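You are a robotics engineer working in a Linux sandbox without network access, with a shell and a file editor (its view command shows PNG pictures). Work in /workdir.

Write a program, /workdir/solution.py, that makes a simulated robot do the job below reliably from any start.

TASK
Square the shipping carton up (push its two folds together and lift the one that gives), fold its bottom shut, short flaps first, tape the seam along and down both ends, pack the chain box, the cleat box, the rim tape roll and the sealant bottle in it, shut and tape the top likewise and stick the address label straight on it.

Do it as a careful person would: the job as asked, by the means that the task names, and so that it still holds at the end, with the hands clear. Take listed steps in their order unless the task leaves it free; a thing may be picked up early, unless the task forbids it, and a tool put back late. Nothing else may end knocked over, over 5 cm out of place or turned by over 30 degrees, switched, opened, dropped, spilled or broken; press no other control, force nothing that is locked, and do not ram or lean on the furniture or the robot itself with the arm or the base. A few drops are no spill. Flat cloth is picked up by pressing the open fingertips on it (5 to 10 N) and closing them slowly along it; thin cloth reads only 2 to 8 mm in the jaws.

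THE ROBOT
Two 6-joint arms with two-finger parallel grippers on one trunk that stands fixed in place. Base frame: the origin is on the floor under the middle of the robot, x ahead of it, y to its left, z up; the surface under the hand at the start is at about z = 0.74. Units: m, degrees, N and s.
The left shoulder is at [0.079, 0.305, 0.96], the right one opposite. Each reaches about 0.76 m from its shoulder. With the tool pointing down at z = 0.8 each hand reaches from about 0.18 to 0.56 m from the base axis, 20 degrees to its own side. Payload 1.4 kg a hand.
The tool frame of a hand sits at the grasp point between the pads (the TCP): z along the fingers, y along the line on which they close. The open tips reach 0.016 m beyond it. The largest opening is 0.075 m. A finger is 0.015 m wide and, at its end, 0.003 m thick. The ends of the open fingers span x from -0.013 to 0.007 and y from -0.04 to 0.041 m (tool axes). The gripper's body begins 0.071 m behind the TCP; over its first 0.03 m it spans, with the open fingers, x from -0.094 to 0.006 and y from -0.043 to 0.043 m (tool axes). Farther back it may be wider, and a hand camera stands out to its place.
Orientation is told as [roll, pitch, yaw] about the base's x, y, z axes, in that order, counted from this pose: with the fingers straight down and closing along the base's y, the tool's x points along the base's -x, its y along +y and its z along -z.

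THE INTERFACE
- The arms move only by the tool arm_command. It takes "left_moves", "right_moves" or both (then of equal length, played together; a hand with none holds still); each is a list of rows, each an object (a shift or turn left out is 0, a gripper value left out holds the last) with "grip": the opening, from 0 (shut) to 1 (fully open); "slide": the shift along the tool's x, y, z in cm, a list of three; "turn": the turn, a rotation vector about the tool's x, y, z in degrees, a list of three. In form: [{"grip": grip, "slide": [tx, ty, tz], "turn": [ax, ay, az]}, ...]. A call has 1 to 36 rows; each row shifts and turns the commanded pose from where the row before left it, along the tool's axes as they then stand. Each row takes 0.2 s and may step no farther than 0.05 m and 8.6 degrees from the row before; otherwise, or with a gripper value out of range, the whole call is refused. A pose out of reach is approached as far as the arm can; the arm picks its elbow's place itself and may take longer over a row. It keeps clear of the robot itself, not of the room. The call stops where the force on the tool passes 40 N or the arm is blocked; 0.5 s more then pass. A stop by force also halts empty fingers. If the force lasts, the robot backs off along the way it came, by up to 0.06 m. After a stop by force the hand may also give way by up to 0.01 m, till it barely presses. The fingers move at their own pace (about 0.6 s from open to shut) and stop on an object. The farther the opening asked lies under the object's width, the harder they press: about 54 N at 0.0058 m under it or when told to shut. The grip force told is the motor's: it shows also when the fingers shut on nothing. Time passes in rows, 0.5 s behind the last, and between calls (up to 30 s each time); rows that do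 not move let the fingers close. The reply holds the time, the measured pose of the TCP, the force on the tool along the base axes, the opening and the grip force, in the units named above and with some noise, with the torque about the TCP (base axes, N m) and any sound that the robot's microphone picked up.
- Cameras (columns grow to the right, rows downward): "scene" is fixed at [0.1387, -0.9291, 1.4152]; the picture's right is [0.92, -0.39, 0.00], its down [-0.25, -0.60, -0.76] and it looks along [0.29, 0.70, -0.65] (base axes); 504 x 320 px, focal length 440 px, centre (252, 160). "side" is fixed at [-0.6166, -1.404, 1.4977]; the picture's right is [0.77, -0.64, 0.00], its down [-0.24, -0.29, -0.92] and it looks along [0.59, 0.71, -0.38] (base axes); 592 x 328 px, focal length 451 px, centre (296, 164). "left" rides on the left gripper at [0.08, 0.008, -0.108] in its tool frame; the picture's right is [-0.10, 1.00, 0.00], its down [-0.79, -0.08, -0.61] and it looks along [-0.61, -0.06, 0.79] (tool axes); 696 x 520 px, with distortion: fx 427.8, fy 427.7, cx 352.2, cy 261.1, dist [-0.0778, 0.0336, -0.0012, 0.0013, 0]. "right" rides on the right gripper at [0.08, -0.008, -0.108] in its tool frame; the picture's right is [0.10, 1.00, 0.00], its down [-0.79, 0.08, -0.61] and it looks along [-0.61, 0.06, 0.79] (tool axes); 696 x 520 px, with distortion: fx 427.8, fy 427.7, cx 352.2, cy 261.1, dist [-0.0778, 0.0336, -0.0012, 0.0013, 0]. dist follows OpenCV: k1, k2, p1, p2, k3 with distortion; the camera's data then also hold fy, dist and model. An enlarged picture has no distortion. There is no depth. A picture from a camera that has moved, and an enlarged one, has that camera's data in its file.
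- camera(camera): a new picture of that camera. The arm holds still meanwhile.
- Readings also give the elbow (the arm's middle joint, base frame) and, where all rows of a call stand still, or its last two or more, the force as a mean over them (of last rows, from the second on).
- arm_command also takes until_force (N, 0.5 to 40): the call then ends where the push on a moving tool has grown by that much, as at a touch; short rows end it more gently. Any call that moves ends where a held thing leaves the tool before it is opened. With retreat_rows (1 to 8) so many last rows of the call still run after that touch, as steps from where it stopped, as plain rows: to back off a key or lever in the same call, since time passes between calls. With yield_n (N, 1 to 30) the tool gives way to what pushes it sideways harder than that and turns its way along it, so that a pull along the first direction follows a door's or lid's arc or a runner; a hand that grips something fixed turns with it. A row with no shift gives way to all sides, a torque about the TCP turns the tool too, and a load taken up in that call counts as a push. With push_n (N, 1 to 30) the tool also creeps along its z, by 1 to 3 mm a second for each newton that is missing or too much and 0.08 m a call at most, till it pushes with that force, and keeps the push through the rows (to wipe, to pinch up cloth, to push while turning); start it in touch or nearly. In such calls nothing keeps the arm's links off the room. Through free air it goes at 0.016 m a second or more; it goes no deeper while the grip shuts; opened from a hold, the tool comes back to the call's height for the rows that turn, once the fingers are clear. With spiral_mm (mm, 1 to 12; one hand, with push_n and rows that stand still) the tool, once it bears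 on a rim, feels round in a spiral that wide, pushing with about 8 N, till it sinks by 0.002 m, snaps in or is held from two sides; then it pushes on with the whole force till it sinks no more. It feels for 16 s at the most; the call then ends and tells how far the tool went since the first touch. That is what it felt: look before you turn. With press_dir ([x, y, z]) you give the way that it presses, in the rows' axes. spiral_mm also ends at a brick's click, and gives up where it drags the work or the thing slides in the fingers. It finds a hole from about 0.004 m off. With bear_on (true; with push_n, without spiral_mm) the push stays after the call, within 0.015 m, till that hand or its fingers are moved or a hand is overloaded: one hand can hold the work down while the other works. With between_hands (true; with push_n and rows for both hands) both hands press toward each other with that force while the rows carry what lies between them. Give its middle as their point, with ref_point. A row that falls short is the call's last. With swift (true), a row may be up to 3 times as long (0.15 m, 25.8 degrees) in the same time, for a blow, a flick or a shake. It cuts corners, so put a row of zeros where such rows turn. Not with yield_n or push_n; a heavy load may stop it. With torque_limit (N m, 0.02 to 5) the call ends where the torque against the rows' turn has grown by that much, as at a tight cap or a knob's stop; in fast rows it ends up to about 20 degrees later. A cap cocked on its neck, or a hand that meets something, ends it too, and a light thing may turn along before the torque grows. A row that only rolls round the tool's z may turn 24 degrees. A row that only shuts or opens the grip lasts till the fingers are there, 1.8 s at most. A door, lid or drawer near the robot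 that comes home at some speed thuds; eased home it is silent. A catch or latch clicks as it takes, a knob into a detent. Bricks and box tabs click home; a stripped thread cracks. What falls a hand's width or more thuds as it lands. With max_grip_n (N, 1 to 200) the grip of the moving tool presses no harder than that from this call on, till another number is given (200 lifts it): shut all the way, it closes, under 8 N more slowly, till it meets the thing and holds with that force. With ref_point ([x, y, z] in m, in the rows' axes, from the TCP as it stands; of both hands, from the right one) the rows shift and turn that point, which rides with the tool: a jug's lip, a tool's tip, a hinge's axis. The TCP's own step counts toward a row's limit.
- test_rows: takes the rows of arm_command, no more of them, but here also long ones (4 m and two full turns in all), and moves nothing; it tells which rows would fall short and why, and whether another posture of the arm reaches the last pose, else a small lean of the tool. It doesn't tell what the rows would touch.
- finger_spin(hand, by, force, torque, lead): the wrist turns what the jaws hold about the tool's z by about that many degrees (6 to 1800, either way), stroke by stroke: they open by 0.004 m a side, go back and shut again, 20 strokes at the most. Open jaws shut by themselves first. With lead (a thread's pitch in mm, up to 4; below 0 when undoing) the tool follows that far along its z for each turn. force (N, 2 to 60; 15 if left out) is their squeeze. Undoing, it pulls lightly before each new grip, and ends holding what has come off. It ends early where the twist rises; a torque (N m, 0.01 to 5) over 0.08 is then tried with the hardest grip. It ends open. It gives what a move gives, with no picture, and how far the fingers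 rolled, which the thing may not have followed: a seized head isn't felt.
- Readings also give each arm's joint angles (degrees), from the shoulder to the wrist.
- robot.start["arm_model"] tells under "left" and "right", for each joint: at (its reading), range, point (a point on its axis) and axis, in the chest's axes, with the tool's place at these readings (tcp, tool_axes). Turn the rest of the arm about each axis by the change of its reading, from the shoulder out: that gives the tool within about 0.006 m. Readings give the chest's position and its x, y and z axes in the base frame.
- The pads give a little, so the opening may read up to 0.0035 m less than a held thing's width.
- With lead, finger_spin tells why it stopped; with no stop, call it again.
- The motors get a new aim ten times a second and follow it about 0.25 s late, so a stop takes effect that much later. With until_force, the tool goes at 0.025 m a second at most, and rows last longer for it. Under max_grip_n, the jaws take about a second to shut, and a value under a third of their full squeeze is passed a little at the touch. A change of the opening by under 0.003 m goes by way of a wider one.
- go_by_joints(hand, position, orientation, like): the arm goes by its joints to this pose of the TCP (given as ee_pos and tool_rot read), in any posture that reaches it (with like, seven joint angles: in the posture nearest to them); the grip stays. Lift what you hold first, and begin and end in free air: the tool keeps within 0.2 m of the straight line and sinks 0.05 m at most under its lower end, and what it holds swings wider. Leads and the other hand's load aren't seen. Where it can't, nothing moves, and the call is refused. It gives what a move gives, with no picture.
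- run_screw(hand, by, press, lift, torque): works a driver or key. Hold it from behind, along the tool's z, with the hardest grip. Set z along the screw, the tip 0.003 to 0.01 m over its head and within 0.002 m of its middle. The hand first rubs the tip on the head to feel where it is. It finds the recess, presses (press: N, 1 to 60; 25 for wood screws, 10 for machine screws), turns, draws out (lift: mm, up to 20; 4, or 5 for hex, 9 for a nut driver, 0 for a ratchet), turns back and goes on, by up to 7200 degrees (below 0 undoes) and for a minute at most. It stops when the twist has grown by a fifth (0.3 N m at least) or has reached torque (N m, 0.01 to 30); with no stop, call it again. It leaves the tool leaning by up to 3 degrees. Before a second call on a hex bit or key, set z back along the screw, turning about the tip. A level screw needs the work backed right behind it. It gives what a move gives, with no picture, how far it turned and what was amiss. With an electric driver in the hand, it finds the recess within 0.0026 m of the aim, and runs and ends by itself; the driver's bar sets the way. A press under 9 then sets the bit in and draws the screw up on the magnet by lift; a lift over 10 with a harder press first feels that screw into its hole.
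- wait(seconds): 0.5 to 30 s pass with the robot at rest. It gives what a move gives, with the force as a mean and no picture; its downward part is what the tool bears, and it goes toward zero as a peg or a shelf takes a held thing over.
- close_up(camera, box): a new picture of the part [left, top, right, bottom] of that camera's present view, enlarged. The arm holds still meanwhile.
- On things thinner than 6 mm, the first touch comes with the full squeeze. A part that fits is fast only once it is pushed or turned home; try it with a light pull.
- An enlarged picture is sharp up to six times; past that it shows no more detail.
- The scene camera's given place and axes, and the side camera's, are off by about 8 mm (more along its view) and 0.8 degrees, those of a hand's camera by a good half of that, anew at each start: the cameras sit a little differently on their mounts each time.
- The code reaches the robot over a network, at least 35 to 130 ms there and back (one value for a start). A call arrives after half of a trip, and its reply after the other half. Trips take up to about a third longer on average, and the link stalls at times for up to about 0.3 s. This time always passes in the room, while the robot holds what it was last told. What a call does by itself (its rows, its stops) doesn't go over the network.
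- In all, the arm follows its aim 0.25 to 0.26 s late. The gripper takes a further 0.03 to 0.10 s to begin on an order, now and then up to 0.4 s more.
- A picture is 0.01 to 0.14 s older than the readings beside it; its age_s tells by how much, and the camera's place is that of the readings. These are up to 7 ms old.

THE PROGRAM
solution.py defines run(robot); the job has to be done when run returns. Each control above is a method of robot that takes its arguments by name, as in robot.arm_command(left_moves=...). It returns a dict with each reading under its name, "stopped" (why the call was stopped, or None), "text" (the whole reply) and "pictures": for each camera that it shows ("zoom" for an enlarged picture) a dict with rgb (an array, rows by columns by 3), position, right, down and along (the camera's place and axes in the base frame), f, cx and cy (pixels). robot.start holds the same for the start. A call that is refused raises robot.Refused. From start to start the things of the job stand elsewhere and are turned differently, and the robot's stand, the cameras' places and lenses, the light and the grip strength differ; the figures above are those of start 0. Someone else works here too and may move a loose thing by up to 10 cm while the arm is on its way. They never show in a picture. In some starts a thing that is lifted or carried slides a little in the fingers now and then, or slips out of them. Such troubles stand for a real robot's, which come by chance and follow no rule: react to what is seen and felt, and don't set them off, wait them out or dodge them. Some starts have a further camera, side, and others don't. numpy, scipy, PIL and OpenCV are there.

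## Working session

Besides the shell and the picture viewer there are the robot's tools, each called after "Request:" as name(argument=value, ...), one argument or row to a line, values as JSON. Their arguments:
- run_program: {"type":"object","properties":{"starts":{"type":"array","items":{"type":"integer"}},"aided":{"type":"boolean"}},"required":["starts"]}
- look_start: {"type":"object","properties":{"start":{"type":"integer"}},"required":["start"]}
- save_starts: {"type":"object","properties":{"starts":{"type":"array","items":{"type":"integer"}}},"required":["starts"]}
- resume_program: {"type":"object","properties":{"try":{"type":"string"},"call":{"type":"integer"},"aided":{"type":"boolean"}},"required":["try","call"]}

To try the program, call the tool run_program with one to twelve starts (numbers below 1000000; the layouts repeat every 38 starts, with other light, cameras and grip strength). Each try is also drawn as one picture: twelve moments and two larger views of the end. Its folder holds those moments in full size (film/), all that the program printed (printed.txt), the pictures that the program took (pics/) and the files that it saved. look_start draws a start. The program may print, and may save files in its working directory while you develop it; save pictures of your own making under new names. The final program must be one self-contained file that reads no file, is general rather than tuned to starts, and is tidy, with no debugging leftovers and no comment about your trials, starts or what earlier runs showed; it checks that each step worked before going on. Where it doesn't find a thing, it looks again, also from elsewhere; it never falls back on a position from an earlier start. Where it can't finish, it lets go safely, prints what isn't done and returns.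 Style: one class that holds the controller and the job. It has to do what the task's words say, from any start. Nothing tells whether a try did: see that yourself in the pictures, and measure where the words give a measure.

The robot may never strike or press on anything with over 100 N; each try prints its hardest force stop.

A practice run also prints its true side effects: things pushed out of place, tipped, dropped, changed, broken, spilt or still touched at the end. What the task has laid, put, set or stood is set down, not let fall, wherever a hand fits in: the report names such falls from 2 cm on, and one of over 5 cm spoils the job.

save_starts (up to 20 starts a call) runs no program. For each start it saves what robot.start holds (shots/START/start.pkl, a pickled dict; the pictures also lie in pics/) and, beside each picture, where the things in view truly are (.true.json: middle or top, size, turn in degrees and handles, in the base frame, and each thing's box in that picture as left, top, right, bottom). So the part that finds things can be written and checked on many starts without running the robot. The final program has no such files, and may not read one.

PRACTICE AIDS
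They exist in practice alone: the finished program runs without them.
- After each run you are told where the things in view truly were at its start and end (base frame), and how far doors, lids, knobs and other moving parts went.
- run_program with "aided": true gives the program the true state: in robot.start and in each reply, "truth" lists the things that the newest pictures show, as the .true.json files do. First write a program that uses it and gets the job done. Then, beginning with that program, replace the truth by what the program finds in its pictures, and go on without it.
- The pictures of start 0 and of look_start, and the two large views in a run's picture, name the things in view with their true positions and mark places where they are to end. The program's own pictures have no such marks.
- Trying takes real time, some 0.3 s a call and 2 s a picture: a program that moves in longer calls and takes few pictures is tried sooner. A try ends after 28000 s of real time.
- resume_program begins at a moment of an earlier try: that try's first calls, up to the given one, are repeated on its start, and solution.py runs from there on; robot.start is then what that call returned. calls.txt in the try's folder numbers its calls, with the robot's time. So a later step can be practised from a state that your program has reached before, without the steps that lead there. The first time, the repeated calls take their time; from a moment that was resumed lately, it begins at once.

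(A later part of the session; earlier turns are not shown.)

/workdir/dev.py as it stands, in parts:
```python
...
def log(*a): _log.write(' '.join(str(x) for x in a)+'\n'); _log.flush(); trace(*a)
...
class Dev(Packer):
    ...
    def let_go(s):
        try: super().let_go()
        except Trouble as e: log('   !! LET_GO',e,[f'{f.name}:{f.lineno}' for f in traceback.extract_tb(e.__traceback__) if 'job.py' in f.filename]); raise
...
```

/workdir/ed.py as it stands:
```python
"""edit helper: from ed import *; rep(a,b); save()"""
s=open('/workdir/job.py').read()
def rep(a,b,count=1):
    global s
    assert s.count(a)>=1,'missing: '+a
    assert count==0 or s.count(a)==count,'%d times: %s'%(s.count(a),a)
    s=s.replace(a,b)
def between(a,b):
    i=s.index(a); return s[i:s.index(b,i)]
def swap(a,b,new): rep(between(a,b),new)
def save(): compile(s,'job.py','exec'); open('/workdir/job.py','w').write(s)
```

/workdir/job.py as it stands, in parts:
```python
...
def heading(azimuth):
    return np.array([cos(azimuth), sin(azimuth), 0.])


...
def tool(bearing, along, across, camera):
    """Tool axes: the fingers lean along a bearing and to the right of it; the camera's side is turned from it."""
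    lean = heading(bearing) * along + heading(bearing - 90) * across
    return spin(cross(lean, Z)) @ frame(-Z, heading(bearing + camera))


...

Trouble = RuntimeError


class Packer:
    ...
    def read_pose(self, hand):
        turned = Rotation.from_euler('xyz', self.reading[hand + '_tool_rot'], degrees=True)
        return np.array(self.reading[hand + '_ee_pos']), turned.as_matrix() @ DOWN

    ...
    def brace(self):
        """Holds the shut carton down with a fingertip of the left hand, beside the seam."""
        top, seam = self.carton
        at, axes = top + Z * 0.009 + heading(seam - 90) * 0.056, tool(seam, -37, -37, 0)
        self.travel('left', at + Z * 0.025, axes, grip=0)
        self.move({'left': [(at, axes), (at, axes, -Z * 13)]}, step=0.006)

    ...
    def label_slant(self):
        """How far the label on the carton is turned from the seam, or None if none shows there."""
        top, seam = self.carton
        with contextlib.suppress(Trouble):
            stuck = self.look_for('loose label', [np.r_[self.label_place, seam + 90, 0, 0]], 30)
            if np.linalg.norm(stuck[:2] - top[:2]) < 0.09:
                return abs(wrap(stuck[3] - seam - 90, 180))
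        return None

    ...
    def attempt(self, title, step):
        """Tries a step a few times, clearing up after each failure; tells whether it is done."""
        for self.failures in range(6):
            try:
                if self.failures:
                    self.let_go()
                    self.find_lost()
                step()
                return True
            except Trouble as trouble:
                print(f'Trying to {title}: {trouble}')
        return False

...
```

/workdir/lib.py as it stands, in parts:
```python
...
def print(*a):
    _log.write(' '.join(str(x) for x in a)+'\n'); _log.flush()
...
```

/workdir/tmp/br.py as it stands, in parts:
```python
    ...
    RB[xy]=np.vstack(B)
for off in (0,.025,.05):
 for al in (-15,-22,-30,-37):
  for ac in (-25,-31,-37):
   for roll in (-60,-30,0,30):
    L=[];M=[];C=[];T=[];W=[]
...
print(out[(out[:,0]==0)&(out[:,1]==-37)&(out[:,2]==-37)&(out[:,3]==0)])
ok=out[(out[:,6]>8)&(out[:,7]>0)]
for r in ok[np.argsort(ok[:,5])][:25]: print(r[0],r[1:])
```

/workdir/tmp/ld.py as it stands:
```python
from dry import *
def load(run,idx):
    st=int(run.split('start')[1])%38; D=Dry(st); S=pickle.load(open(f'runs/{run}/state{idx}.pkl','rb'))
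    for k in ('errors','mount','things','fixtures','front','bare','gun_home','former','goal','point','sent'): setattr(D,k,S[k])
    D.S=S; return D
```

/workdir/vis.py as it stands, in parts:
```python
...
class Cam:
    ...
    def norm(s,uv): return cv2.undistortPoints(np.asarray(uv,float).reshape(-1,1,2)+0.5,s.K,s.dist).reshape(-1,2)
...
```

```bash
cd /workdir; sed -i 's/^for off in (0,.025,.05):/for off in (.04,.05,.06):/; s/ for al in (-15,-22,-30,-37):/ for al in (-27,-30,-33):/; s/for ac in (-25,-31,-37):/for ac in (-37,-40,-43):/; s/for roll in (-60,-30,0,30):/for roll in (-15,0,15):/; s/\[:25\]/[:14]/; s/out\[:,7\]>0/out[:,7]>17/' tmp/br.py; ./py tmp/br.py
```

```text
[]
0.06 [-30.  -43.   15.   86.4 105.6  10.4  21.7  10.6  -3.9]
0.06 [-30.  -43.    0.   85.9 107.1  11.7  21.7  10.3  -4.8]
0.06 [-30.  -40.   15.   86.4 107.7  12.5  19.9  10.2  -3.8]
0.06 [-33.  -43.   15.   88.2 109.1  20.   21.5  10.7  -4.2]
0.06 [-30.  -40.    0.   86.  109.2  13.7  19.9  10.6  -4.7]
0.06 [-30.  -37.   15.   86.5 109.7  14.5  18.2  10.6  -3.8]
0.06 [-30.  -43.  -15.   86.3 110.   14.8  21.3  10.9  -5.4]
0.05 [-33.  -43.   15.   90.1 110.8  14.3  24.2  10.7  -4.2]
0.06 [-30.  -37.    0.   86.3 111.1  15.5  17.6  10.9  -4.6]
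0.06 [-33.  -43.    0.   88.1 111.2  21.1  21.5  11.1  -5.1]
0.05 [-30.  -43.  -15.   88.2 111.5   8.1  20.4  10.9  -5.4]
0.06 [-33.  -40.   15.   88.6 111.6  21.6  19.7  11.   -4.2]
0.05 [-30.  -37.    0.   88.1 112.6   8.8  18.1  10.9  -4.6]
0.05 [-33.  -43.    0.   90.1 112.8  15.6  24.1  11.1  -5.1]
```

```bash
cd /workdir; cat > e1.py <<'EOF'
from ed import *
rep('''        at, axes = top + Z * 0.009 + heading(seam - 90) * 0.056, tool(seam, -37, -37, 0)''',
'''        at, axes = top + Z * 0.009 + heading(seam - 90) * 0.056 + heading(seam) * 0.055, tool(seam, -32, -41, 10)''')
rep('''Trouble = RuntimeError
''','''# What a step raises when it does not work out, and what else a picture or a reading that makes no sense may bring about.
Trouble = RuntimeError
MISHAPS = (Trouble, ValueError, LookupError, ArithmeticError, cv2.error)
''')
rep('''            except Trouble as trouble:
                print(f'Trying''','''            except MISHAPS as trouble:
                print(f'Trying''')
rep('''            with contextlib.suppress(Trouble):
                self.let_go()
                break''','''            with contextlib.suppress(*MISHAPS):
                self.let_go()
                break''')
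save()
EOF
python3 e1.py; sed -n 404,413p job.py; sed -n '/def attempt/,$p' dev.py | head -60; cat tmp/solution_dev.py; cat ov.sh
```

```text
    hue, leeway, half = COLOURS[colour]
    red, blue = view.tint.astype(np.float32)
    along, aside = red * float(cos(hue)) + blue * float(sin(hue)), blue * float(cos(hue)) - red * float(sin(hue))
    return np.clip(along / (2 * half), 0, 1) * np.clip(3 - 2.5 * np.abs(aside) / (np.abs(along) * float(np.radians(leeway)) + 0.03), 0, 1)


# What a step raises when it does not work out, and what else a picture or a reading that makes no sense may bring about.
Trouble = RuntimeError
MISHAPS = (Trouble, ValueError, LookupError, ArithmeticError, cv2.error)

    def attempt(s,title,step):
        s.t=s.reading['t']; s.step=title
        pickle.dump({k:v for k,v in s.__dict__.items() if k not in('robot','reading','now','loud','last','tries','fits','spoil')},open(f'state{s.index}.pkl','wb'))
        log('== %d %s [call %d, t %.0f, real %.0f, cpu %.0f]'%(s.index,title,s.n,s.t,time.time()-s.t0,time.process_time())); count=[0]
        def wrapped():
            count[0]+=1
            if count[0]>s.tries: raise SystemExit
            try: step()
            except Trouble as e: log('   !! TROUBLE',[f'{f.name}:{f.lineno}' for f in traceback.extract_tb(e.__traceback__) if 'job.py' in f.filename]); s.report('at',HANDS); s.angles(); raise
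        ok=super().attempt(title,wrapped); s.angles(); s.index+=1
        if s.index>s.last: s.t=s.reading['t']; pickle.dump({k:v for k,v in s.__dict__.items() if k not in('robot','reading','now','loud','last','tries','fits','spoil')},open(f'state{s.index}.pkl','wb')); log('== end call',s.n)
        return ok
    def let_go(s):
        try: super().let_go()
        except Trouble as e: log('   !! LET_GO',e,[f'{f.name}:{f.lineno}' for f in traceback.extract_tb(e.__traceback__) if 'job.py' in f.filename]); raise
    def run(s):
        try: super().run()
        except SystemExit: log('gave up')
        except Exception: log(traceback.format_exc())
        import resource; log('finished t %.0f real %.0f cpu %.0f mem %d'%(s.reading['t'],time.time()-s.t0,time.process_time(),resource.getrusage(0).ru_maxrss//1024))
    def line(s,tag,hands):
        t='   [%d] %s'%(s.n,tag)
        for h in hands:
            p,R=s.pose(h); g=s.goal[h]
            t+=' |%s %s e%s a%.0f F%s'%(h[0],mm(p),mm(p-g[0]),np.linalg.norm(turn_between(R,g[1])),np.round(s.felt(h)).astype(int).tolist())+(' w%.0f'%(s.opening(h)*1000) if s.opening(h)>.0005 else '')
        for l in s.reading.get('text','').split('\n'):
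            if l and not l.startswith(('t:','left_','right_','chest','left joints','right joints','stops so far','stopped in')): t+=' // '+l[:90]
        return t.replace(', ',' ')
    def report(s,tag,hands): log(s.line(tag,hands))
    def move(s,ways,*a,**kw):
        super().move(ways,*a,**kw); f=sys._getframe(1); names=[]
        while f.f_code.co_name in('go','shift','travel','move','settle','roll','lead','unrolls','hop','take_round','rest','push','<listcomp>'): names.append(f.f_code.co_name); f=f.f_back
        fn=f.f_code.co_name
        if 'rest' in names or fn=='peer': return
        if s.spoil and s.spoil(s,fn,f): s.spoil=None; raise Trouble('spoilt on purpose')
        if fn=='lay_strip' and s.load['right'][0]>4 and 'right' in ways: return s.gun()
        g=lambda *ks:' '+' '.join('%s%.0f'%(k[0],s.now[k]['now']) for k in ks if k in s.now)
        end='top' if s.index>7 else 'bottom'
        trace(s.line(fn+':%d'%f.f_lineno,ways)+(g('right wall') if fn in('open_up','bend_over') else g(*[k+' '+end+' flap' for k in('left','right','back','front')]) if fn in('fold','hold_down') else ''))
    def angles(s):
        t=' '.join('%s=%.0f'%(k[0]+k.split()[1][0].upper(),v['now']) for k,v in sorted(s.now.items(),key=lambda a:a[0].split()[1:]+a[0].split()[:1]) if 'now' in v and k.split()[0] in('left','right','front','back'))
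        c=s.now.get('shipping carton'); log('       ',t,c and (mm(c['centre']),c['yaw'],c['tilt']))
    def view_of(s,camera,picture):
        v=super().view_of(camera,picture); v.n=s.n
        if s.n: dump('views.pkl',(s.n,camera,{k:x for k,x in picture.items() if k!='rgb'},{k:x for k,x in s.reading.items() if k not in('pictures','truth')}))
        return v
    def refine(s,*a,**k):
        r=super().refine(*a,**k); s.fits=getattr(s,'fits',[])[-20:]+[r]
        f=sys._getframe(1).f_code.co_name
        if f=='<genexpr>' and sys._getframe(2).f_code.co_name=='glance' and (r.share>.5 or (a[1]==s.things[a[0]]).all()): f='glance'
        if f in('glance','check_unmoved','check'):
            s.note(a[0],a[3],[a[1]],()); s.show(f,r,len(a[3]))
        return r
    offset=NONE
    def versus(s,name,pose):
        t=s.truth.get({'tape gun':'red tape gun','flat carton':'shipping carton','carton':'shipping carton','loose label':'address label'}.get(name,name))
        if not t: return ''
        if name=='carton':
            A=axes_of(pose); d=min((pose[:3]+A@(k*SHORT*(Y*cos(pose[7])+X*sin(pose[7]))+Z*(pose[6]+WALL/2)+Y*pose[8]/2)-t['centre'] for k in(1,-1)),key=np.linalg.norm)
        else: d=pose[:3]-t['centre']
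import sys; sys.path.insert(0,'/workdir')
from dev import *
def run(robot):
    Dev(robot,tries=4).run()
#!/bin/bash
for d in runs/$1_start*; do echo "-- ${d#*start}" $(grep -h '  tape' $d/log.txt | awk '{print $2}'); grep -h 'Trying\|Error\|LET_GO\|Not done\|gave' $d/log.txt | sed 's/the arms stopped: stopped in row [0-9]* //; s/; the commanded pose.*//; s/Trying to //' | cut -c1-150; done
```

```bash
cd /workdir; sed -n '/    def gun(s/,/    def [a-fh-z]/p' dev.py | head -14; python3 - <<'EOF'
s=open('/workdir/dev.py').read()
s=s.replace("""            except Trouble as e: log('   !! TROUBLE',""","""            except MISHAPS as e: log('   !! TROUBLE',type(e).__name__ if not isinstance(e,Trouble) else '',""")
open('/workdir/dev.py','w').write(s)
EOF
head -8 dev.py | cut -c1-200
```

```text
    def gun(s):
        r=s.true_roller(); top,seam=s.carton; f=lambda p:mm([(p-top)@heading(seam),(p-top)@heading(seam-90),p[2]-top[2]]); F=s.felt('right')
        trace(('   [%d] roller goal %s read %s true %s F %s %s'%(s.n,f(s.goal['right'][0]),f(s.pose('right')[0]),None if r is None else f(r),np.round([F@heading(seam),F@heading(seam-90),F[2]]).astype(int).tolist(),''.join(l[6:] for l in s.reading['text'].split('\n') if 'heard' in l))).replace(', ',' '))
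    def taped(s):
"""practice wrapper: logging, truth, resume"""
import os; os.environ['OMP_NUM_THREADS']=os.environ['OPENBLAS_NUM_THREADS']='1'
import sys,time,pickle,traceback,copy; sys.path.insert(0,'/workdir')
from job import *
import job
cv2.setNumThreads(1)
np.set_printoptions(precision=3,suppress=True,linewidth=200)
_log=open('log.txt','w')
```

```bash
cd /workdir; python3 - <<'EOF'
s=open('/workdir/dev.py').read()
s=s.replace("""if 'heard' in l))).replace(', ',' '))
    def taped""","""if 'heard' in l))).replace(', ',' ')+' L%.0f'%(1000*np.linalg.norm(s.sent['left'][0]-s.read_pose('left')[0])))
    def taped""")
open('/workdir/dev.py','w').write(s)
EOF
cp tmp/solution_dev.py solution.py; cp job.py tmp/job_082.py; timeout 300 ./py tmp/dry.py 15 24 2>&1 | tail -2
```

```text
24 81s cpu 1362s sim lri(0.24,0.02) lse(0.24,0.12) lcl(0.31,0.28) nudge+0.03 rta0 lch(0.35,0.12) rch lcl(0.33,0.06) rcl rri rse rta0 | 
```

Request:
run_program(
  starts=[202,212,213,214,215,216,217,218,219,220,221,222],
  aided=true,
)

```text
start 202: the program ran to its end; ended at 2223 s after 1005 calls; force stops 0; side effects: none; picture: runs/082_start202/film.png
truly, at the start (base frame, m): shipping carton middle [0.417, -0.301, 0.742], turned -84.0 degrees; chain box middle [0.334, 0.182, 0.754], turned 92.0 degrees; shipping carton inside top [0.37, -0.306, 0.818], turned -84.0 degrees; cleat box middle [0.397, -0.022, 0.753], turned 18.0 degrees; rim tape roll middle [0.539, -0.018, 0.753], turned 39.0 degrees; sealant bottle middle [0.406, -0.135, 0.777], turned -2.0 degrees; address label middle [0.478, 0.15, 0.815], turned -118.0 degrees; shipping carton left bottom flap middle [0.326, -0.281, 0.748], turned to 0.0 degrees (shut 90.0, open 0.0); shipping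 carton front bottom flap middle [0.326, -0.311, 0.742], turned to 0.0 degrees (shut 90.0, open 0.0); pad pin middle [0.415, 0.298, 0.766], turned 14.0 degrees; shipping carton left wall middle [0.413, -0.271, 0.748], turned to 2.0 degrees (shut 90.0, open 0.0); transport wedge middle [0.485, 0.294, 0.779], turned -90.0 degrees; pin board middle [0.45, 0.295, 0.754], turned -90.0 degrees; shipping carton back bottom flap middle [0.342, -0.46, 0.751], turned to 0.0 degrees (shut 90.0, open 0.0); shipping carton left top flap middle [0.5, -0.262, 0.748], turned to 0.0 degrees (shut 90.0, open 0.0); shipping carton front top flap middle [0.507, -0.291, 0.742], turned to 0.0 degrees (shut 90.0, open 0.0)
truly, at the end (base frame, m): shipping carton middle [0.455, -0.096, 0.795], turned -46.0 degrees; chain box middle [0.445, -0.172, 0.761], turned 137.0 degrees; shipping carton inside top [0.4, -0.149, 0.748], turned -46.0 degrees; cleat box middle [0.377, -0.098, 0.76], turned -62.0 degrees; rim tape roll middle [0.416, -0.149, 0.788], turned 108.0 degrees; sealant bottle middle [0.377, -0.192, 0.78], turned 56.0 degrees; address label middle [0.422, -0.132, 0.85], turned -137.0 degrees
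truly, parts that move: shipping carton left bottom flap turns from 90 (shut) to 0 (open) degrees: 0 at the start, 0 to 154.8 on the way, 89.7 at the end; shipping carton front bottom flap turns from 90 (shut) to 0 (open) degrees: 0 at the start, -2.4 to 90.4 on the way, 90 at the end; shipping carton left wall turns from 90 (shut) to 0 (open) degrees: 2 at the start, 2 to 135 on the way, 87.4 at the end; shipping carton back bottom flap turns from 90 (shut) to 0 (open) degrees: 0 at the start, -22.1 to 90.4 on the way, 90 at the end; shipping carton left top flap turns from 90 (shut) to 0 (open) degrees: 0 at the start, 0 to 152.7 on the way, 92.2 at the end; shipping carton front top flap turns from 90 (shut) to 0 (open) degrees: 0 at the start, -22.6 to 90.4 on the way, 90.3 at the end; shipping carton back wall turns from 90 (shut) to 0 (open) degrees: 178 at the start, 45 to 178 on the way, 92.6 at the end; shipping carton right bottom flap turns from 90 (shut) to 0 (open) degrees: -0 at the start, -0 to 153.4 on the way, 89.7 at the end

start 212: the program ran to its end; ended at 1963 s after 891 calls; force stops 0; side effects: none; picture: runs/082_start212/film.png
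truly, at the start (base frame, m): shipping carton middle [0.423, -0.178, 0.742], turned -109.0 degrees; chain box middle [0.284, 0.005, 0.754], turned 9.0 degrees; shipping carton inside top [0.379, -0.163, 0.818], turned -109.0 degrees; cleat box middle [0.289, 0.11, 0.753], turned 18.0 degrees; rim tape roll middle [0.413, 0.042, 0.753], turned 72.0 degrees; sealant bottle middle [0.492, 0.028, 0.777], turned 45.0 degrees; address label middle [0.415, 0.194, 0.815], turned -75.0 degrees; shipping carton left bottom flap middle [0.35, -0.121, 0.748], turned to 0.0 degrees (shut 90.0, open 0.0); shipping carton front bottom flap middle [0.337, -0.148, 0.742], turned to 0.0 degrees (shut 90.0, open 0.0); shipping carton back bottom flap middle [0.288, -0.29, 0.751], turned to 0.0 degrees (shut 90.0, open 0.0); shipping carton left wall middle [0.433, -0.15, 0.748], turned to 2.0 degrees (shut 90.0, open 0.0); shipping carton right bottom flap middle [0.282, -0.32, 0.744], turned to -0.0 degrees (shut 90.0, open 0.0); shipping carton back wall middle [0.375, -0.32, 0.751], turned to 178.0 degrees (shut 90.0, open 0.0); shipping carton right wall middle [0.365, -0.349, 0.744], turned to 2.0 degrees (shut 90.0, open 0.0); shipping carton left top flap middle [0.516, -0.178, 0.748], turned to 0.0 degrees (shut 90.0, open 0.0); label feeder middle [0.44, 0.201, 0.777], turned -75.0 degrees
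truly, at the end (base frame, m): shipping carton middle [0.469, -0.101, 0.795], turned -46.0 degrees; chain box middle [0.452, -0.177, 0.761], turned -43.0 degrees; shipping carton inside top [0.415, -0.155, 0.748], turned -46.0 degrees; cleat box middle [0.381, -0.106, 0.76], turned -61.0 degrees; rim tape roll middle [0.427, -0.155, 0.788], turned -2.0 degrees; sealant bottle middle [0.388, -0.199, 0.78], turned -51.0 degrees; address label middle [0.445, -0.13, 0.85], turned -136.0 degrees; pad board middle [0.4, 0.615, 0.752], turned -90.0 degrees; red tape gun middle [0.41, -0.575, 0.769], turned 8.0 degrees
truly, parts that move: shipping carton left bottom flap turns from 90 (shut) to 0 (open) degrees: 0 at the start, 0 to 152.8 on the way, 89.7 at the end; shipping carton front bottom flap turns from 90 (shut) to 0 (open) degrees: 0 at the start, -2.5 to 90.4 on the way, 90 at the end; shipping carton back bottom flap turns from 90 (shut) to 0 (open) degrees: 0 at the start, -22.2 to 90.4 on the way, 90 at the end; shipping carton left wall turns from 90 (shut) to 0 (open) degrees: 2 at the start, 2 to 135 on the way, 87.5 at the end; shipping carton right bottom flap turns from 90 (shut) to 0 (open) degrees: -0 at the start, -0 to 153.7 on the way, 89.7 at the end; shipping carton back wall turns from 90 (shut) to 0 (open) degrees: 178 at the start, 45 to 178 on the way, 92.5 at the end; shipping carton right wall turns from 90 (shut) to 0 (open) degrees: 2 at the start, 2 to 135 on the way, 87.5 at the end; shipping carton left top flap turns from 90 (shut) to 0 (open) degrees: 0 at the start, 0 to 154.5 on the way, 93.3 at the end

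start 213: the program ran to its end; ended at 1959 s after 899 calls; force stops 0; side effects: none; picture: runs/082_start213/film.png
truly, at the start (base frame, m): shipping carton middle [0.465, -0.115, 0.742], turned -90.0 degrees; chain box middle [0.407, 0.277, 0.754], turned 17.0 degrees; shipping carton inside top [0.418, -0.115, 0.818], turned -90.0 degrees; cleat box middle [0.291, 0.105, 0.753], turned 88.0 degrees; rim tape roll middle [0.548, 0.022, 0.753], turned -80.0 degrees; sealant bottle middle [0.297, -0.045, 0.777], turned -79.0 degrees; address label middle [0.54, 0.16, 0.815], turned -90.0 degrees; shipping carton front bottom flap middle [0.374, -0.115, 0.742], turned to 0.0 degrees (shut 90.0, open 0.0); shipping carton left bottom flap middle [0.378, -0.085, 0.748], turned to 0.0 degrees (shut 90.0, open 0.0); shipping carton back bottom flap middle [0.374, -0.265, 0.751], turned to 0.0 degrees (shut 90.0, open 0.0); shipping carton right bottom flap middle [0.378, -0.295, 0.744], turned to -0.0 degrees (shut 90.0, open 0.0); shipping carton left wall middle [0.465, -0.085, 0.748], turned to 2.0 degrees (shut 90.0, open 0.0); shipping carton back wall middle [0.465, -0.265, 0.751], turned to 178.0 degrees (shut 90.0, open 0.0); shipping carton right wall middle [0.465, -0.295, 0.744], turned to 2.0 degrees (shut 90.0, open 0.0); label feeder middle [0.566, 0.16, 0.777], turned -90.0 degrees; shipping carton left top flap middle [0.552, -0.085, 0.748], turned to 0.0 degrees (shut 90.0, open 0.0)
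truly, at the end (base frame, m): shipping carton middle [0.467, -0.098, 0.795], turned -47.0 degrees; chain box middle [0.444, -0.178, 0.761], turned -43.0 degrees; shipping carton inside top [0.412, -0.151, 0.748], turned -47.0 degrees; cleat box middle [0.383, -0.098, 0.76], turned -63.0 degrees; rim tape roll middle [0.426, -0.153, 0.788], turned 128.0 degrees; sealant bottle middle [0.386, -0.194, 0.78], turned -149.0 degrees; address label middle [0.438, -0.13, 0.85], turned -137.0 degrees
truly, parts that move: shipping carton front bottom flap turns from 90 (shut) to 0 (open) degrees: 0 at the start, -1.5 to 90.4 on the way, 90 at the end; shipping carton left bottom flap turns from 90 (shut) to 0 (open) degrees: 0 at the start, 0 to 154.5 on the way, 89.7 at the end; shipping carton back bottom flap turns from 90 (shut) to 0 (open) degrees: 0 at the start, -22.2 to 90.4 on the way, 90 at the end; shipping carton right bottom flap turns from 90 (shut) to 0 (open) degrees: -0 at the start, -0 to 153.4 on the way, 89.7 at the end; shipping carton left wall turns from 90 (shut) to 0 (open) degrees: 2 at the start, 2 to 135 on the way, 87.4 at the end; shipping carton back wall turns from 90 (shut) to 0 (open) degrees: 178 at the start, 45 to 178 on the way, 92.6 at the end; shipping carton right wall turns from 90 (shut) to 0 (open) degrees: 2 at the start, 2 to 135 on the way, 87.4 at the end; shipping carton left top flap turns from 90 (shut) to 0 (open) degrees: 0 at the start, 0 to 155.4 on the way, 93.9 at the end

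start 214: the program ran to its end; ended at 1040 s after 473 calls; force stops 0; side effects: none; picture: runs/082_start214/film.png
truly, at the start (base frame, m): shipping carton middle [0.426, -0.169, 0.742], turned -96.0 degrees; chain box middle [0.337, 0.177, 0.754], turned 16.0 degrees; shipping carton inside top [0.379, -0.163, 0.818], turned -96.0 degrees; cleat box middle [0.427, 0.009, 0.753], turned 27.0 degrees; rim tape roll middle [0.33, 0.013, 0.753], turned 147.0 degrees; sealant bottle middle [0.274, -0.069, 0.777], turned 41.0 degrees; address label middle [0.526, 0.061, 0.815], turned -95.0 degrees; shipping carton front bottom flap middle [0.335, -0.158, 0.742], turned to 0.0 degrees (shut 90.0, open 0.0); shipping carton left bottom flap middle [0.342, -0.129, 0.748], turned to 0.0 degrees (shut 90.0, open 0.0); shipping carton back bottom flap middle [0.318, -0.307, 0.751], turned to 0.0 degrees (shut 90.0, open 0.0); shipping carton left wall middle [0.429, -0.139, 0.748], turned to 2.0 degrees (shut 90.0, open 0.0); shipping carton back wall middle [0.409, -0.317, 0.751], turned to 178.0 degrees (shut 90.0, open 0.0); shipping carton right bottom flap middle [0.319, -0.338, 0.744], turned to -0.0 degrees (shut 90.0, open 0.0); pad pin middle [0.415, 0.298, 0.766], turned 14.0 degrees; shipping carton right wall middle [0.406, -0.348, 0.744], turned to 2.0 degrees (shut 90.0, open 0.0); shipping carton left top flap middle [0.516, -0.148, 0.748], turned to 0.0 degrees (shut 90.0, open 0.0)
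truly, at the end (base frame, m): shipping carton middle [0.376, -0.213, 0.869], turned -43.0 degrees; chain box middle [0.337, 0.177, 0.754], turned 16.0 degrees; shipping carton inside top [0.428, -0.157, 0.916], turned -43.0 degrees; cleat box middle [0.565, 0.198, 0.753], turned -90.0 degrees; rim tape roll middle [0.285, 0.06, 0.753], turned 147.0 degrees; sealant bottle middle [0.467, 0.179, 0.777], turned 26.0 degrees; address label middle [0.526, 0.061, 0.815], turned -95.0 degrees
truly, parts that move: shipping carton front bottom flap turns from 90 (shut) to 0 (open) degrees: 0 at the start, -3.1 to 90.4 on the way, 53.3 at the end; shipping carton left bottom flap turns from 90 (shut) to 0 (open) degrees: 0 at the start, 0 to 154.7 on the way, 93.4 at the end; shipping carton back bottom flap turns from 90 (shut) to 0 (open) degrees: 0 at the start, -22.5 to 90.4 on the way, 53.1 at the end; shipping carton left wall turns from 90 (shut) to 0 (open) degrees: 2 at the start, 2 to 135 on the way, 87.4 at the end; shipping carton back wall turns from 90 (shut) to 0 (open) degrees: 178 at the start, 45 to 178 on the way, 92.6 at the end; shipping carton right bottom flap turns from 90 (shut) to 0 (open) degrees: -0 at the start, -0 to 153.6 on the way, 92.8 at the end; shipping carton right wall turns from 90 (shut) to 0 (open) degrees: 2 at the start, 2 to 135 on the way, 87.4 at the end; shipping carton left top flap turns from 90 (shut) to 0 (open) degrees: 0 at the start, 0 to 0 on the way, 0 at the end

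start 215: the program ran to its end; ended at 2092 s after 934 calls; force stops 0; side effects: none; picture: runs/082_start215/film.png
truly, at the start (base frame, m): shipping carton middle [0.438, -0.292, 0.742], turned -86.0 degrees; chain box middle [0.364, 0.118, 0.754], turned 121.0 degrees; shipping carton inside top [0.391, -0.295, 0.818], turned -86.0 degrees; cleat box middle [0.442, -0.01, 0.753], turned -150.0 degrees; rim tape roll middle [0.552, -0.071, 0.753], turned 179.0 degrees; sealant bottle middle [0.354, -0.026, 0.777], turned -98.0 degrees; address label middle [0.548, 0.072, 0.815], turned -82.0 degrees; shipping carton left bottom flap middle [0.349, -0.267, 0.748], turned to 0.0 degrees (shut 90.0, open 0.0); shipping carton front bottom flap middle [0.347, -0.298, 0.742], turned to 0.0 degrees (shut 90.0, open 0.0); shipping carton left wall middle [0.436, -0.262, 0.748], turned to 2.0 degrees (shut 90.0, open 0.0); shipping carton back bottom flap middle [0.356, -0.447, 0.751], turned to 0.0 degrees (shut 90.0, open 0.0); pad pin middle [0.465, 0.249, 0.766], turned 14.0 degrees; shipping carton left top flap middle [0.523, -0.257, 0.748], turned to 0.0 degrees (shut 90.0, open 0.0); pad board middle [0.5, 0.515, 0.752], turned -90.0 degrees; shipping carton front top flap middle [0.529, -0.286, 0.742], turned to 0.0 degrees (shut 90.0, open 0.0); shipping carton back wall middle [0.447, -0.442, 0.751], turned to 178.0 degrees (shut 90.0, open 0.0)
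truly, at the end (base frame, m): shipping carton middle [0.461, -0.099, 0.795], turned -46.0 degrees; chain box middle [0.45, -0.175, 0.761], turned 138.0 degrees; shipping carton inside top [0.406, -0.153, 0.748], turned -46.0 degrees; cleat box middle [0.379, -0.103, 0.76], turned -62.0 degrees; rim tape roll middle [0.423, -0.15, 0.788], turned -146.0 degrees; sealant bottle middle [0.382, -0.194, 0.78], turned -33.0 degrees; address label middle [0.432, -0.128, 0.85], turned -136.0 degrees
truly, parts that move: shipping carton left bottom flap turns from 90 (shut) to 0 (open) degrees: 0 at the start, 0 to 152.3 on the way, 89.7 at the end; shipping carton front bottom flap turns from 90 (shut) to 0 (open) degrees: 0 at the start, 0 to 90.4 on the way, 90 at the end; shipping carton left wall turns from 90 (shut) to 0 (open) degrees: 2 at the start, 2 to 135 on the way, 87.4 at the end; shipping carton back bottom flap turns from 90 (shut) to 0 (open) degrees: 0 at the start, -27.8 to 90.4 on the way, 90 at the end; shipping carton left top flap turns from 90 (shut) to 0 (open) degrees: 0 at the start, 0 to 154.7 on the way, 93.5 at the end; shipping carton front top flap turns from 90 (shut) to 0 (open) degrees: 0 at the start, -22.8 to 90.4 on the way, 90.4 at the end; shipping carton back wall turns from 90 (shut) to 0 (open) degrees: 178 at the start, 45 to 178 on the way, 92.6 at the end; shipping carton right bottom flap turns from 90 (shut) to 0 (open) degrees: -0 at the start, -0 to 153.2 on the way, 89.7 at the end

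start 216: the program ran to its end; ended at 1972 s after 911 calls; force stops 0; side effects: none; picture: runs/082_start216/film.png
truly, at the start (base frame, m): shipping carton middle [0.515, -0.065, 0.742], turned -90.0 degrees; chain box middle [0.406, 0.345, 0.754], turned 3.0 degrees; shipping carton inside top [0.468, -0.065, 0.818], turned -90.0 degrees; cleat box middle [0.517, 0.324, 0.753], turned 51.0 degrees; rim tape roll middle [0.619, 0.074, 0.753], turned 144.0 degrees; sealant bottle middle [0.324, 0.076, 0.777], turned -36.0 degrees; address label middle [0.59, 0.21, 0.815], turned -90.0 degrees; shipping carton left bottom flap middle [0.428, -0.035, 0.748], turned to 0.0 degrees (shut 90.0, open 0.0); shipping carton front bottom flap middle [0.424, -0.065, 0.742], turned to 0.0 degrees (shut 90.0, open 0.0); pad pin middle [0.465, 0.448, 0.766], turned 14.0 degrees; shipping carton back bottom flap middle [0.424, -0.215, 0.751], turned to 0.0 degrees (shut 90.0, open 0.0); label feeder middle [0.616, 0.21, 0.777], turned -90.0 degrees; shipping carton right bottom flap middle [0.428, -0.245, 0.744], turned to -0.0 degrees (shut 90.0, open 0.0); transport wedge middle [0.535, 0.444, 0.779], turned -90.0 degrees; shipping carton left wall middle [0.515, -0.035, 0.748], turned to 2.0 degrees (shut 90.0, open 0.0); pin board middle [0.5, 0.445, 0.754], turned -90.0 degrees
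truly, at the end (base frame, m): shipping carton middle [0.468, -0.104, 0.795], turned -46.0 degrees; chain box middle [0.454, -0.178, 0.761], turned -43.0 degrees; shipping carton inside top [0.413, -0.157, 0.748], turned -46.0 degrees; cleat box middle [0.385, -0.109, 0.76], turned -61.0 degrees; rim tape roll middle [0.429, -0.151, 0.788], turned -5.0 degrees; sealant bottle middle [0.39, -0.198, 0.78], turned -117.0 degrees; address label middle [0.436, -0.134, 0.85], turned -137.0 degrees
truly, parts that move: shipping carton left bottom flap turns from 90 (shut) to 0 (open) degrees: 0 at the start, 0 to 153.8 on the way, 89.7 at the end; shipping carton front bottom flap turns from 90 (shut) to 0 (open) degrees: 0 at the start, -3.3 to 90.4 on the way, 90 at the end; shipping carton back bottom flap turns from 90 (shut) to 0 (open) degrees: 0 at the start, -21.2 to 90.3 on the way, 90 at the end; shipping carton right bottom flap turns from 90 (shut) to 0 (open) degrees: -0 at the start, -0 to 150.5 on the way, 89.7 at the end; shipping carton left wall turns from 90 (shut) to 0 (open) degrees: 2 at the start, 2 to 97.4 on the way, 87.4 at the end; shipping carton back wall turns from 90 (shut) to 0 (open) degrees: 178 at the start, 45 to 178 on the way, 92.6 at the end; shipping carton right wall turns from 90 (shut) to 0 (open) degrees: 2 at the start, 2 to 135 on the way, 87.4 at the end; shipping carton left top flap turns from 90 (shut) to 0 (open) degrees: 0 at the start, 0 to 155.5 on the way, 93.9 at the end

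start 217: the program ran to its end; ended at 2289 s after 1027 calls; force stops 0; side effects: none; picture: runs/082_start217/film.png
truly, at the start (base frame, m): shipping carton middle [0.481, -0.263, 0.742], turned -92.0 degrees; chain box middle [0.405, 0.226, 0.754], turned 106.0 degrees; shipping carton inside top [0.434, -0.262, 0.818], turned -92.0 degrees; cleat box middle [0.575, -0.045, 0.753], turned 148.0 degrees; rim tape roll middle [0.465, 0.083, 0.753], turned -171.0 degrees; sealant bottle middle [0.472, -0.006, 0.777], turned -39.0 degrees; address label middle [0.722, 0.013, 0.815], turned -83.0 degrees; shipping carton left bottom flap middle [0.394, -0.231, 0.748], turned to 0.0 degrees (shut 90.0, open 0.0); shipping carton front bottom flap middle [0.389, -0.261, 0.742], turned to 0.0 degrees (shut 90.0, open 0.0); shipping carton left wall middle [0.482, -0.233, 0.748], turned to 2.0 degrees (shut 90.0, open 0.0); shipping carton back bottom flap middle [0.385, -0.41, 0.751], turned to 0.0 degrees (shut 90.0, open 0.0); pad pin middle [0.515, 0.298, 0.766], turned 14.0 degrees; shipping carton right bottom flap middle [0.388, -0.441, 0.744], turned to -0.0 degrees (shut 90.0, open 0.0); shipping carton back wall middle [0.476, -0.413, 0.751], turned to 178.0 degrees (shut 90.0, open 0.0); pin board middle [0.55, 0.295, 0.754], turned -90.0 degrees; shipping carton left top flap middle [0.569, -0.236, 0.748], turned to 0.0 degrees (shut 90.0, open 0.0)
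truly, at the end (base frame, m): shipping carton middle [0.458, -0.107, 0.795], turned -44.0 degrees; chain box middle [0.446, -0.18, 0.761], turned 141.0 degrees; shipping carton inside top [0.405, -0.162, 0.748], turned -44.0 degrees; cleat box middle [0.369, -0.114, 0.76], turned 121.0 degrees; rim tape roll middle [0.413, -0.161, 0.788], turned 102.0 degrees; sealant bottle middle [0.376, -0.206, 0.78], turned -43.0 degrees; address label middle [0.435, -0.142, 0.85], turned -134.0 degrees
truly, parts that move: shipping carton left bottom flap turns from 90 (shut) to 0 (open) degrees: 0 at the start, 0 to 154.3 on the way, 89.7 at the end; shipping carton front bottom flap turns from 90 (shut) to 0 (open) degrees: 0 at the start, -1.5 to 90.4 on the way, 90 at the end; shipping carton left wall turns from 90 (shut) to 0 (open) degrees: 2 at the start, 2 to 135 on the way, 87.5 at the end; shipping carton back bottom flap turns from 90 (shut) to 0 (open) degrees: 0 at the start, -24.4 to 90.4 on the way, 90 at the end; shipping carton right bottom flap turns from 90 (shut) to 0 (open) degrees: -0 at the start, -0 to 153.1 on the way, 89.7 at the end; shipping carton back wall turns from 90 (shut) to 0 (open) degrees: 178 at the start, 45 to 178 on the way, 92.5 at the end; shipping carton left top flap turns from 90 (shut) to 0 (open) degrees: 0 at the start, 0 to 154.4 on the way, 93.3 at the end; shipping carton front top flap turns from 90 (shut) to 0 (open) degrees: 0 at the start, -21.8 to 90.4 on the way, 90.3 at the end

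start 218: the program ran to its end; ended at 2880 s after 1282 calls; force stops 0; side effects: none; picture: runs/082_start218/film.png
truly, at the start (base frame, m): shipping carton middle [0.545, -0.236, 0.742], turned -89.0 degrees; chain box middle [0.402, 0.056, 0.754], turned 172.0 degrees; shipping carton inside top [0.498, -0.237, 0.818], turned -89.0 degrees; cleat box middle [0.419, -0.091, 0.753], turned 130.0 degrees; rim tape roll middle [0.575, -0.066, 0.753], turned 72.0 degrees; sealant bottle middle [0.36, -0.168, 0.777], turned 173.0 degrees; address label middle [0.525, 0.09, 0.815], turned -78.0 degrees; pad pin middle [0.465, 0.298, 0.766], turned 14.0 degrees; shipping carton left bottom flap middle [0.457, -0.207, 0.748], turned to 0.0 degrees (shut 90.0, open 0.0); shipping carton front bottom flap middle [0.453, -0.237, 0.742], turned to 0.0 degrees (shut 90.0, open 0.0); transport wedge middle [0.535, 0.294, 0.779], turned -90.0 degrees; pin board middle [0.5, 0.295, 0.754], turned -90.0 degrees; shipping carton back bottom flap middle [0.455, -0.387, 0.751], turned to 0.0 degrees (shut 90.0, open 0.0); pad board middle [0.5, 0.565, 0.752], turned -90.0 degrees; shipping carton left wall middle [0.544, -0.206, 0.748], turned to 2.0 degrees (shut 90.0, open 0.0); shipping carton right bottom flap middle [0.459, -0.417, 0.744], turned to -0.0 degrees (shut 90.0, open 0.0)
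truly, at the end (base frame, m): shipping carton middle [0.466, -0.087, 0.795], turned -45.0 degrees; chain box middle [0.453, -0.163, 0.761], turned 140.0 degrees; shipping carton inside top [0.411, -0.142, 0.748], turned -45.0 degrees; cleat box middle [0.385, -0.092, 0.76], turned 120.0 degrees; rim tape roll middle [0.426, -0.139, 0.788], turned -167.0 degrees; sealant bottle middle [0.389, -0.18, 0.78], turned 161.0 degrees; address label middle [0.444, -0.12, 0.85], turned -134.0 degrees
truly, parts that move: shipping carton left bottom flap turns from 90 (shut) to 0 (open) degrees: 0 at the start, 0 to 155.5 on the way, 89.7 at the end; shipping carton front bottom flap turns from 90 (shut) to 0 (open) degrees: 0 at the start, -1.8 to 90.4 on the way, 90 at the end; shipping carton back bottom flap turns from 90 (shut) to 0 (open) degrees: 0 at the start, -21.5 to 90.4 on the way, 90 at the end; shipping carton left wall turns from 90 (shut) to 0 (open) degrees: 2 at the start, 2 to 135 on the way, 87.5 at the end; shipping carton right bottom flap turns from 90 (shut) to 0 (open) degrees: -0 at the start, -0 to 153.9 on the way, 89.7 at the end; shipping carton back wall turns from 90 (shut) to 0 (open) degrees: 178 at the start, 45 to 178 on the way, 92.5 at the end; shipping carton right wall turns from 90 (shut) to 0 (open) degrees: 2 at the start, 2 to 135 on the way, 87.5 at the end; shipping carton left top flap turns from 90 (shut) to 0 (open) degrees: 0 at the start, 0 to 155.7 on the way, 94.6 at the end

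start 219: the program ran to its end; ended at 2142 s after 972 calls; force stops 0; side effects: none; picture: runs/082_start219/film.png
truly, at the start (base frame, m): shipping carton middle [0.492, -0.177, 0.742], turned -74.0 degrees; chain box middle [0.492, 0.205, 0.754], turned 108.0 degrees; shipping carton inside top [0.447, -0.19, 0.818], turned -74.0 degrees; cleat box middle [0.515, 0.052, 0.753], turned -18.0 degrees; rim tape roll middle [0.652, -0.03, 0.753], turned -148.0 degrees; sealant bottle middle [0.466, -0.021, 0.777], turned 73.0 degrees; address label middle [0.705, 0.096, 0.815], turned -58.0 degrees; shipping carton left bottom flap middle [0.4, -0.172, 0.748], turned to 0.0 degrees (shut 90.0, open 0.0); shipping carton front bottom flap middle [0.405, -0.202, 0.742], turned to 0.0 degrees (shut 90.0, open 0.0); shipping carton back bottom flap middle [0.446, -0.346, 0.751], turned to 0.0 degrees (shut 90.0, open 0.0); shipping carton left wall middle [0.484, -0.148, 0.748], turned to 2.0 degrees (shut 90.0, open 0.0); shipping carton right bottom flap middle [0.459, -0.374, 0.744], turned to -0.0 degrees (shut 90.0, open 0.0); shipping carton back wall middle [0.534, -0.321, 0.751], turned to 178.0 degrees (shut 90.0, open 0.0); pad pin middle [0.515, 0.348, 0.766], turned 14.0 degrees; shipping carton right wall middle [0.543, -0.35, 0.744], turned to 2.0 degrees (shut 90.0, open 0.0); shipping carton left top flap middle [0.568, -0.123, 0.748], turned to 0.0 degrees (shut 90.0, open 0.0)
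truly, at the end (base frame, m): shipping carton middle [0.459, -0.095, 0.795], turned -46.0 degrees; chain box middle [0.448, -0.171, 0.761], turned 139.0 degrees; shipping carton inside top [0.404, -0.149, 0.748], turned -46.0 degrees; cleat box middle [0.378, -0.1, 0.76], turned -61.0 degrees; rim tape roll middle [0.421, -0.143, 0.788], turned 138.0 degrees; sealant bottle middle [0.38, -0.19, 0.78], turned -140.0 degrees; address label middle [0.434, -0.127, 0.85], turned -135.0 degrees
truly, parts that move: shipping carton left bottom flap turns from 90 (shut) to 0 (open) degrees: 0 at the start, 0 to 154.9 on the way, 89.7 at the end; shipping carton front bottom flap turns from 90 (shut) to 0 (open) degrees: 0 at the start, -1.5 to 90.4 on the way, 90 at the end; shipping carton back bottom flap turns from 90 (shut) to 0 (open) degrees: 0 at the start, -18.8 to 90.4 on the way, 90 at the end; shipping carton left wall turns from 90 (shut) to 0 (open) degrees: 2 at the start, 2 to 135 on the way, 87.5 at the end; shipping carton right bottom flap turns from 90 (shut) to 0 (open) degrees: -0 at the start, -0 to 154.3 on the way, 89.7 at the end; shipping carton back wall turns from 90 (shut) to 0 (open) degrees: 178 at the start, 45 to 178 on the way, 92.5 at the end; shipping carton right wall turns from 90 (shut) to 0 (open) degrees: 2 at the start, 2 to 135 on the way, 87.5 at the end; shipping carton left top flap turns from 90 (shut) to 0 (open) degrees: 0 at the start, 0 to 154.9 on the way, 93.5 at the end

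start 220: the program ran to its end; ended at 2227 s after 995 calls; force stops 0; side effects: none; picture: runs/082_start220/film.png
truly, at the start (base frame, m): shipping carton middle [0.426, -0.241, 0.742], turned -84.0 degrees; chain box middle [0.462, 0.154, 0.754], turned -14.0 degrees; shipping carton inside top [0.379, -0.245, 0.818], turned -84.0 degrees; cleat box middle [0.366, -0.028, 0.753], turned 39.0 degrees; rim tape roll middle [0.493, -0.028, 0.753], turned -33.0 degrees; sealant bottle middle [0.517, 0.239, 0.777], turned -24.0 degrees; address label middle [0.625, 0.094, 0.815], turned -106.0 degrees; shipping carton left bottom flap middle [0.336, -0.219, 0.748], turned to 0.0 degrees (shut 90.0, open 0.0); shipping carton front bottom flap middle [0.335, -0.25, 0.742], turned to 0.0 degrees (shut 90.0, open 0.0); shipping carton left wall middle [0.423, -0.211, 0.748], turned to 2.0 degrees (shut 90.0, open 0.0); shipping carton back bottom flap middle [0.35, -0.399, 0.751], turned to 0.0 degrees (shut 90.0, open 0.0); pad pin middle [0.465, 0.349, 0.766], turned 14.0 degrees; shipping carton back wall middle [0.44, -0.39, 0.751], turned to 178.0 degrees (shut 90.0, open 0.0); shipping carton right bottom flap middle [0.356, -0.428, 0.744], turned to -0.0 degrees (shut 90.0, open 0.0); shipping carton left top flap middle [0.51, -0.202, 0.748], turned to 0.0 degrees (shut 90.0, open 0.0); shipping carton front top flap middle [0.516, -0.231, 0.742], turned to 0.0 degrees (shut 90.0, open 0.0)
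truly, at the end (base frame, m): shipping carton middle [0.468, -0.102, 0.795], turned -46.0 degrees; chain box middle [0.454, -0.179, 0.761], turned -42.0 degrees; shipping carton inside top [0.413, -0.156, 0.748], turned -46.0 degrees; cleat box middle [0.38, -0.103, 0.76], turned 120.0 degrees; rim tape roll middle [0.427, -0.152, 0.788], turned 178.0 degrees; sealant bottle middle [0.384, -0.199, 0.78], turned -121.0 degrees; address label middle [0.442, -0.13, 0.85], turned -136.0 degrees
truly, parts that move: shipping carton left bottom flap turns from 90 (shut) to 0 (open) degrees: 0 at the start, 0 to 154.6 on the way, 89.7 at the end; shipping carton front bottom flap turns from 90 (shut) to 0 (open) degrees: 0 at the start, -3.1 to 90.4 on the way, 90 at the end; shipping carton left wall turns from 90 (shut) to 0 (open) degrees: 2 at the start, 2 to 135 on the way, 87.5 at the end; shipping carton back bottom flap turns from 90 (shut) to 0 (open) degrees: 0 at the start, -21.3 to 90.4 on the way, 90 at the end; shipping carton back wall turns from 90 (shut) to 0 (open) degrees: 178 at the start, 45 to 178 on the way, 92.5 at the end; shipping carton right bottom flap turns from 90 (shut) to 0 (open) degrees: -0 at the start, -0 to 153.8 on the way, 89.7 at the end; shipping carton left top flap turns from 90 (shut) to 0 (open) degrees: 0 at the start, 0 to 155 on the way, 93.6 at the end; shipping carton front top flap turns from 90 (shut) to 0 (open) degrees: 0 at the start, -22.6 to 90.4 on the way, 90.4 at the end

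start 221: the program ran to its end; ended at 1941 s after 904 calls; force stops 0; side effects: none; picture: runs/082_start221/film.png
truly, at the start (base frame, m): shipping carton middle [0.382, -0.18, 0.742], turned -90.0 degrees; chain box middle [0.472, 0.119, 0.754], turned 58.0 degrees; shipping carton inside top [0.335, -0.181, 0.818], turned -90.0 degrees; cleat box middle [0.363, -0.003, 0.753], turned -13.0 degrees; rim tape roll middle [0.372, 0.189, 0.753], turned -20.0 degrees; sealant bottle middle [0.458, -0.011, 0.777], turned 137.0 degrees; address label middle [0.62, 0.003, 0.815], turned -86.0 degrees; shipping carton left bottom flap middle [0.295, -0.151, 0.748], turned to 0.0 degrees (shut 90.0, open 0.0); shipping carton front bottom flap middle [0.291, -0.181, 0.742], turned to 0.0 degrees (shut 90.0, open 0.0); shipping carton left wall middle [0.382, -0.15, 0.748], turned to 2.0 degrees (shut 90.0, open 0.0); pad pin middle [0.415, 0.298, 0.766], turned 14.0 degrees; shipping carton back bottom flap middle [0.292, -0.331, 0.751], turned to 0.0 degrees (shut 90.0, open 0.0); transport wedge middle [0.485, 0.294, 0.779], turned -90.0 degrees; pad board middle [0.45, 0.565, 0.752], turned -90.0 degrees; shipping carton back wall middle [0.384, -0.33, 0.751], turned to 178.0 degrees (shut 90.0, open 0.0); pin board middle [0.45, 0.295, 0.754], turned -90.0 degrees
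truly, at the end (base frame, m): shipping carton middle [0.46, -0.1, 0.795], turned -47.0 degrees; chain box middle [0.447, -0.178, 0.761], turned 137.0 degrees; shipping carton inside top [0.404, -0.153, 0.748], turned -47.0 degrees; cleat box middle [0.375, -0.101, 0.76], turned -63.0 degrees; rim tape roll middle [0.416, -0.15, 0.788], turned -154.0 degrees; sealant bottle middle [0.379, -0.191, 0.78], turned 24.0 degrees; address label middle [0.425, -0.135, 0.85], turned -137.0 degrees
truly, parts that move: shipping carton left bottom flap turns from 90 (shut) to 0 (open) degrees: 0 at the start, 0 to 152.8 on the way, 89.7 at the end; shipping carton front bottom flap turns from 90 (shut) to 0 (open) degrees: 0 at the start, -4.7 to 90.5 on the way, 90 at the end; shipping carton left wall turns from 90 (shut) to 0 (open) degrees: 2 at the start, 2 to 135 on the way, 89.4 at the end; shipping carton back bottom flap turns from 90 (shut) to 0 (open) degrees: 0 at the start, -21.6 to 90.5 on the way, 90 at the end; shipping carton back wall turns from 90 (shut) to 0 (open) degrees: 178 at the start, 45 to 178 on the way, 90.6 at the end; shipping carton right bottom flap turns from 90 (shut) to 0 (open) degrees: -0 at the start, -0 to 152.9 on the way, 89.7 at the end; shipping carton left top flap turns from 90 (shut) to 0 (open) degrees: 0 at the start, 0 to 155.8 on the way, 94.7 at the end; shipping carton front top flap turns from 90 (shut) to 0 (open) degrees: 0 at the start, -23.1 to 90.5 on the way, 90.5 at the end

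start 222: the program ran to its end; ended at 2143 s after 997 calls; force stops 0; side effects: none; picture: runs/082_start222/film.png
truly, at the start (base frame, m): shipping carton middle [0.455, -0.196, 0.742], turned -72.0 degrees; chain box middle [0.564, 0.005, 0.754], turned 5.0 degrees; shipping carton inside top [0.411, -0.21, 0.818], turned -72.0 degrees; cleat box middle [0.455, 0.059, 0.753], turned 5.0 degrees; rim tape roll middle [0.414, -0.024, 0.753], turned 7.0 degrees; sealant bottle middle [0.377, 0.201, 0.777], turned -14.0 degrees; address label middle [0.564, 0.171, 0.815], turned -74.0 degrees; shipping carton left bottom flap middle [0.363, -0.193, 0.748], turned to 0.0 degrees (shut 90.0, open 0.0); shipping carton front bottom flap middle [0.368, -0.223, 0.742], turned to 0.0 degrees (shut 90.0, open 0.0); shipping carton left wall middle [0.446, -0.167, 0.748], turned to 2.0 degrees (shut 90.0, open 0.0); shipping carton back bottom flap middle [0.413, -0.366, 0.751], turned to 0.0 degrees (shut 90.0, open 0.0); pad pin middle [0.465, 0.348, 0.766], turned 14.0 degrees; shipping carton left top flap middle [0.53, -0.14, 0.748], turned to 0.0 degrees (shut 90.0, open 0.0); shipping carton back wall middle [0.501, -0.338, 0.751], turned to 178.0 degrees (shut 90.0, open 0.0); shipping carton right bottom flap middle [0.426, -0.393, 0.744], turned to -0.0 degrees (shut 90.0, open 0.0); shipping carton front top flap middle [0.543, -0.168, 0.742], turned to 0.0 degrees (shut 90.0, open 0.0)
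truly, at the end (base frame, m): shipping carton middle [0.46, -0.101, 0.795], turned -46.0 degrees; chain box middle [0.446, -0.178, 0.761], turned 138.0 degrees; shipping carton inside top [0.405, -0.154, 0.748], turned -46.0 degrees; cleat box middle [0.377, -0.105, 0.76], turned -62.0 degrees; rim tape roll middle [0.42, -0.154, 0.788], turned -65.0 degrees; sealant bottle middle [0.378, -0.195, 0.78], turned -109.0 degrees; address label middle [0.437, -0.126, 0.85], turned -135.0 degrees
truly, parts that move: shipping carton left bottom flap turns from 90 (shut) to 0 (open) degrees: 0 at the start, 0 to 154.5 on the way, 89.7 at the end; shipping carton front bottom flap turns from 90 (shut) to 0 (open) degrees: 0 at the start, -1.8 to 90.4 on the way, 90 at the end; shipping carton left wall turns from 90 (shut) to 0 (open) degrees: 2 at the start, 2 to 135 on the way, 87.4 at the end; shipping carton back bottom flap turns from 90 (shut) to 0 (open) degrees: 0 at the start, -23 to 90.4 on the way, 90 at the end; shipping carton left top flap turns from 90 (shut) to 0 (open) degrees: 0 at the start, 0 to 155.6 on the way, 94 at the end; shipping carton back wall turns from 90 (shut) to 0 (open) degrees: 178 at the start, 45 to 178 on the way, 92.6 at the end; shipping carton right bottom flap turns from 90 (shut) to 0 (open) degrees: -0 at the start, -0 to 153.5 on the way, 89.7 at the end; shipping carton front top flap turns from 90 (shut) to 0 (open) degrees: 0 at the start, -21.4 to 90.4 on the way, 90.4 at the end
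```

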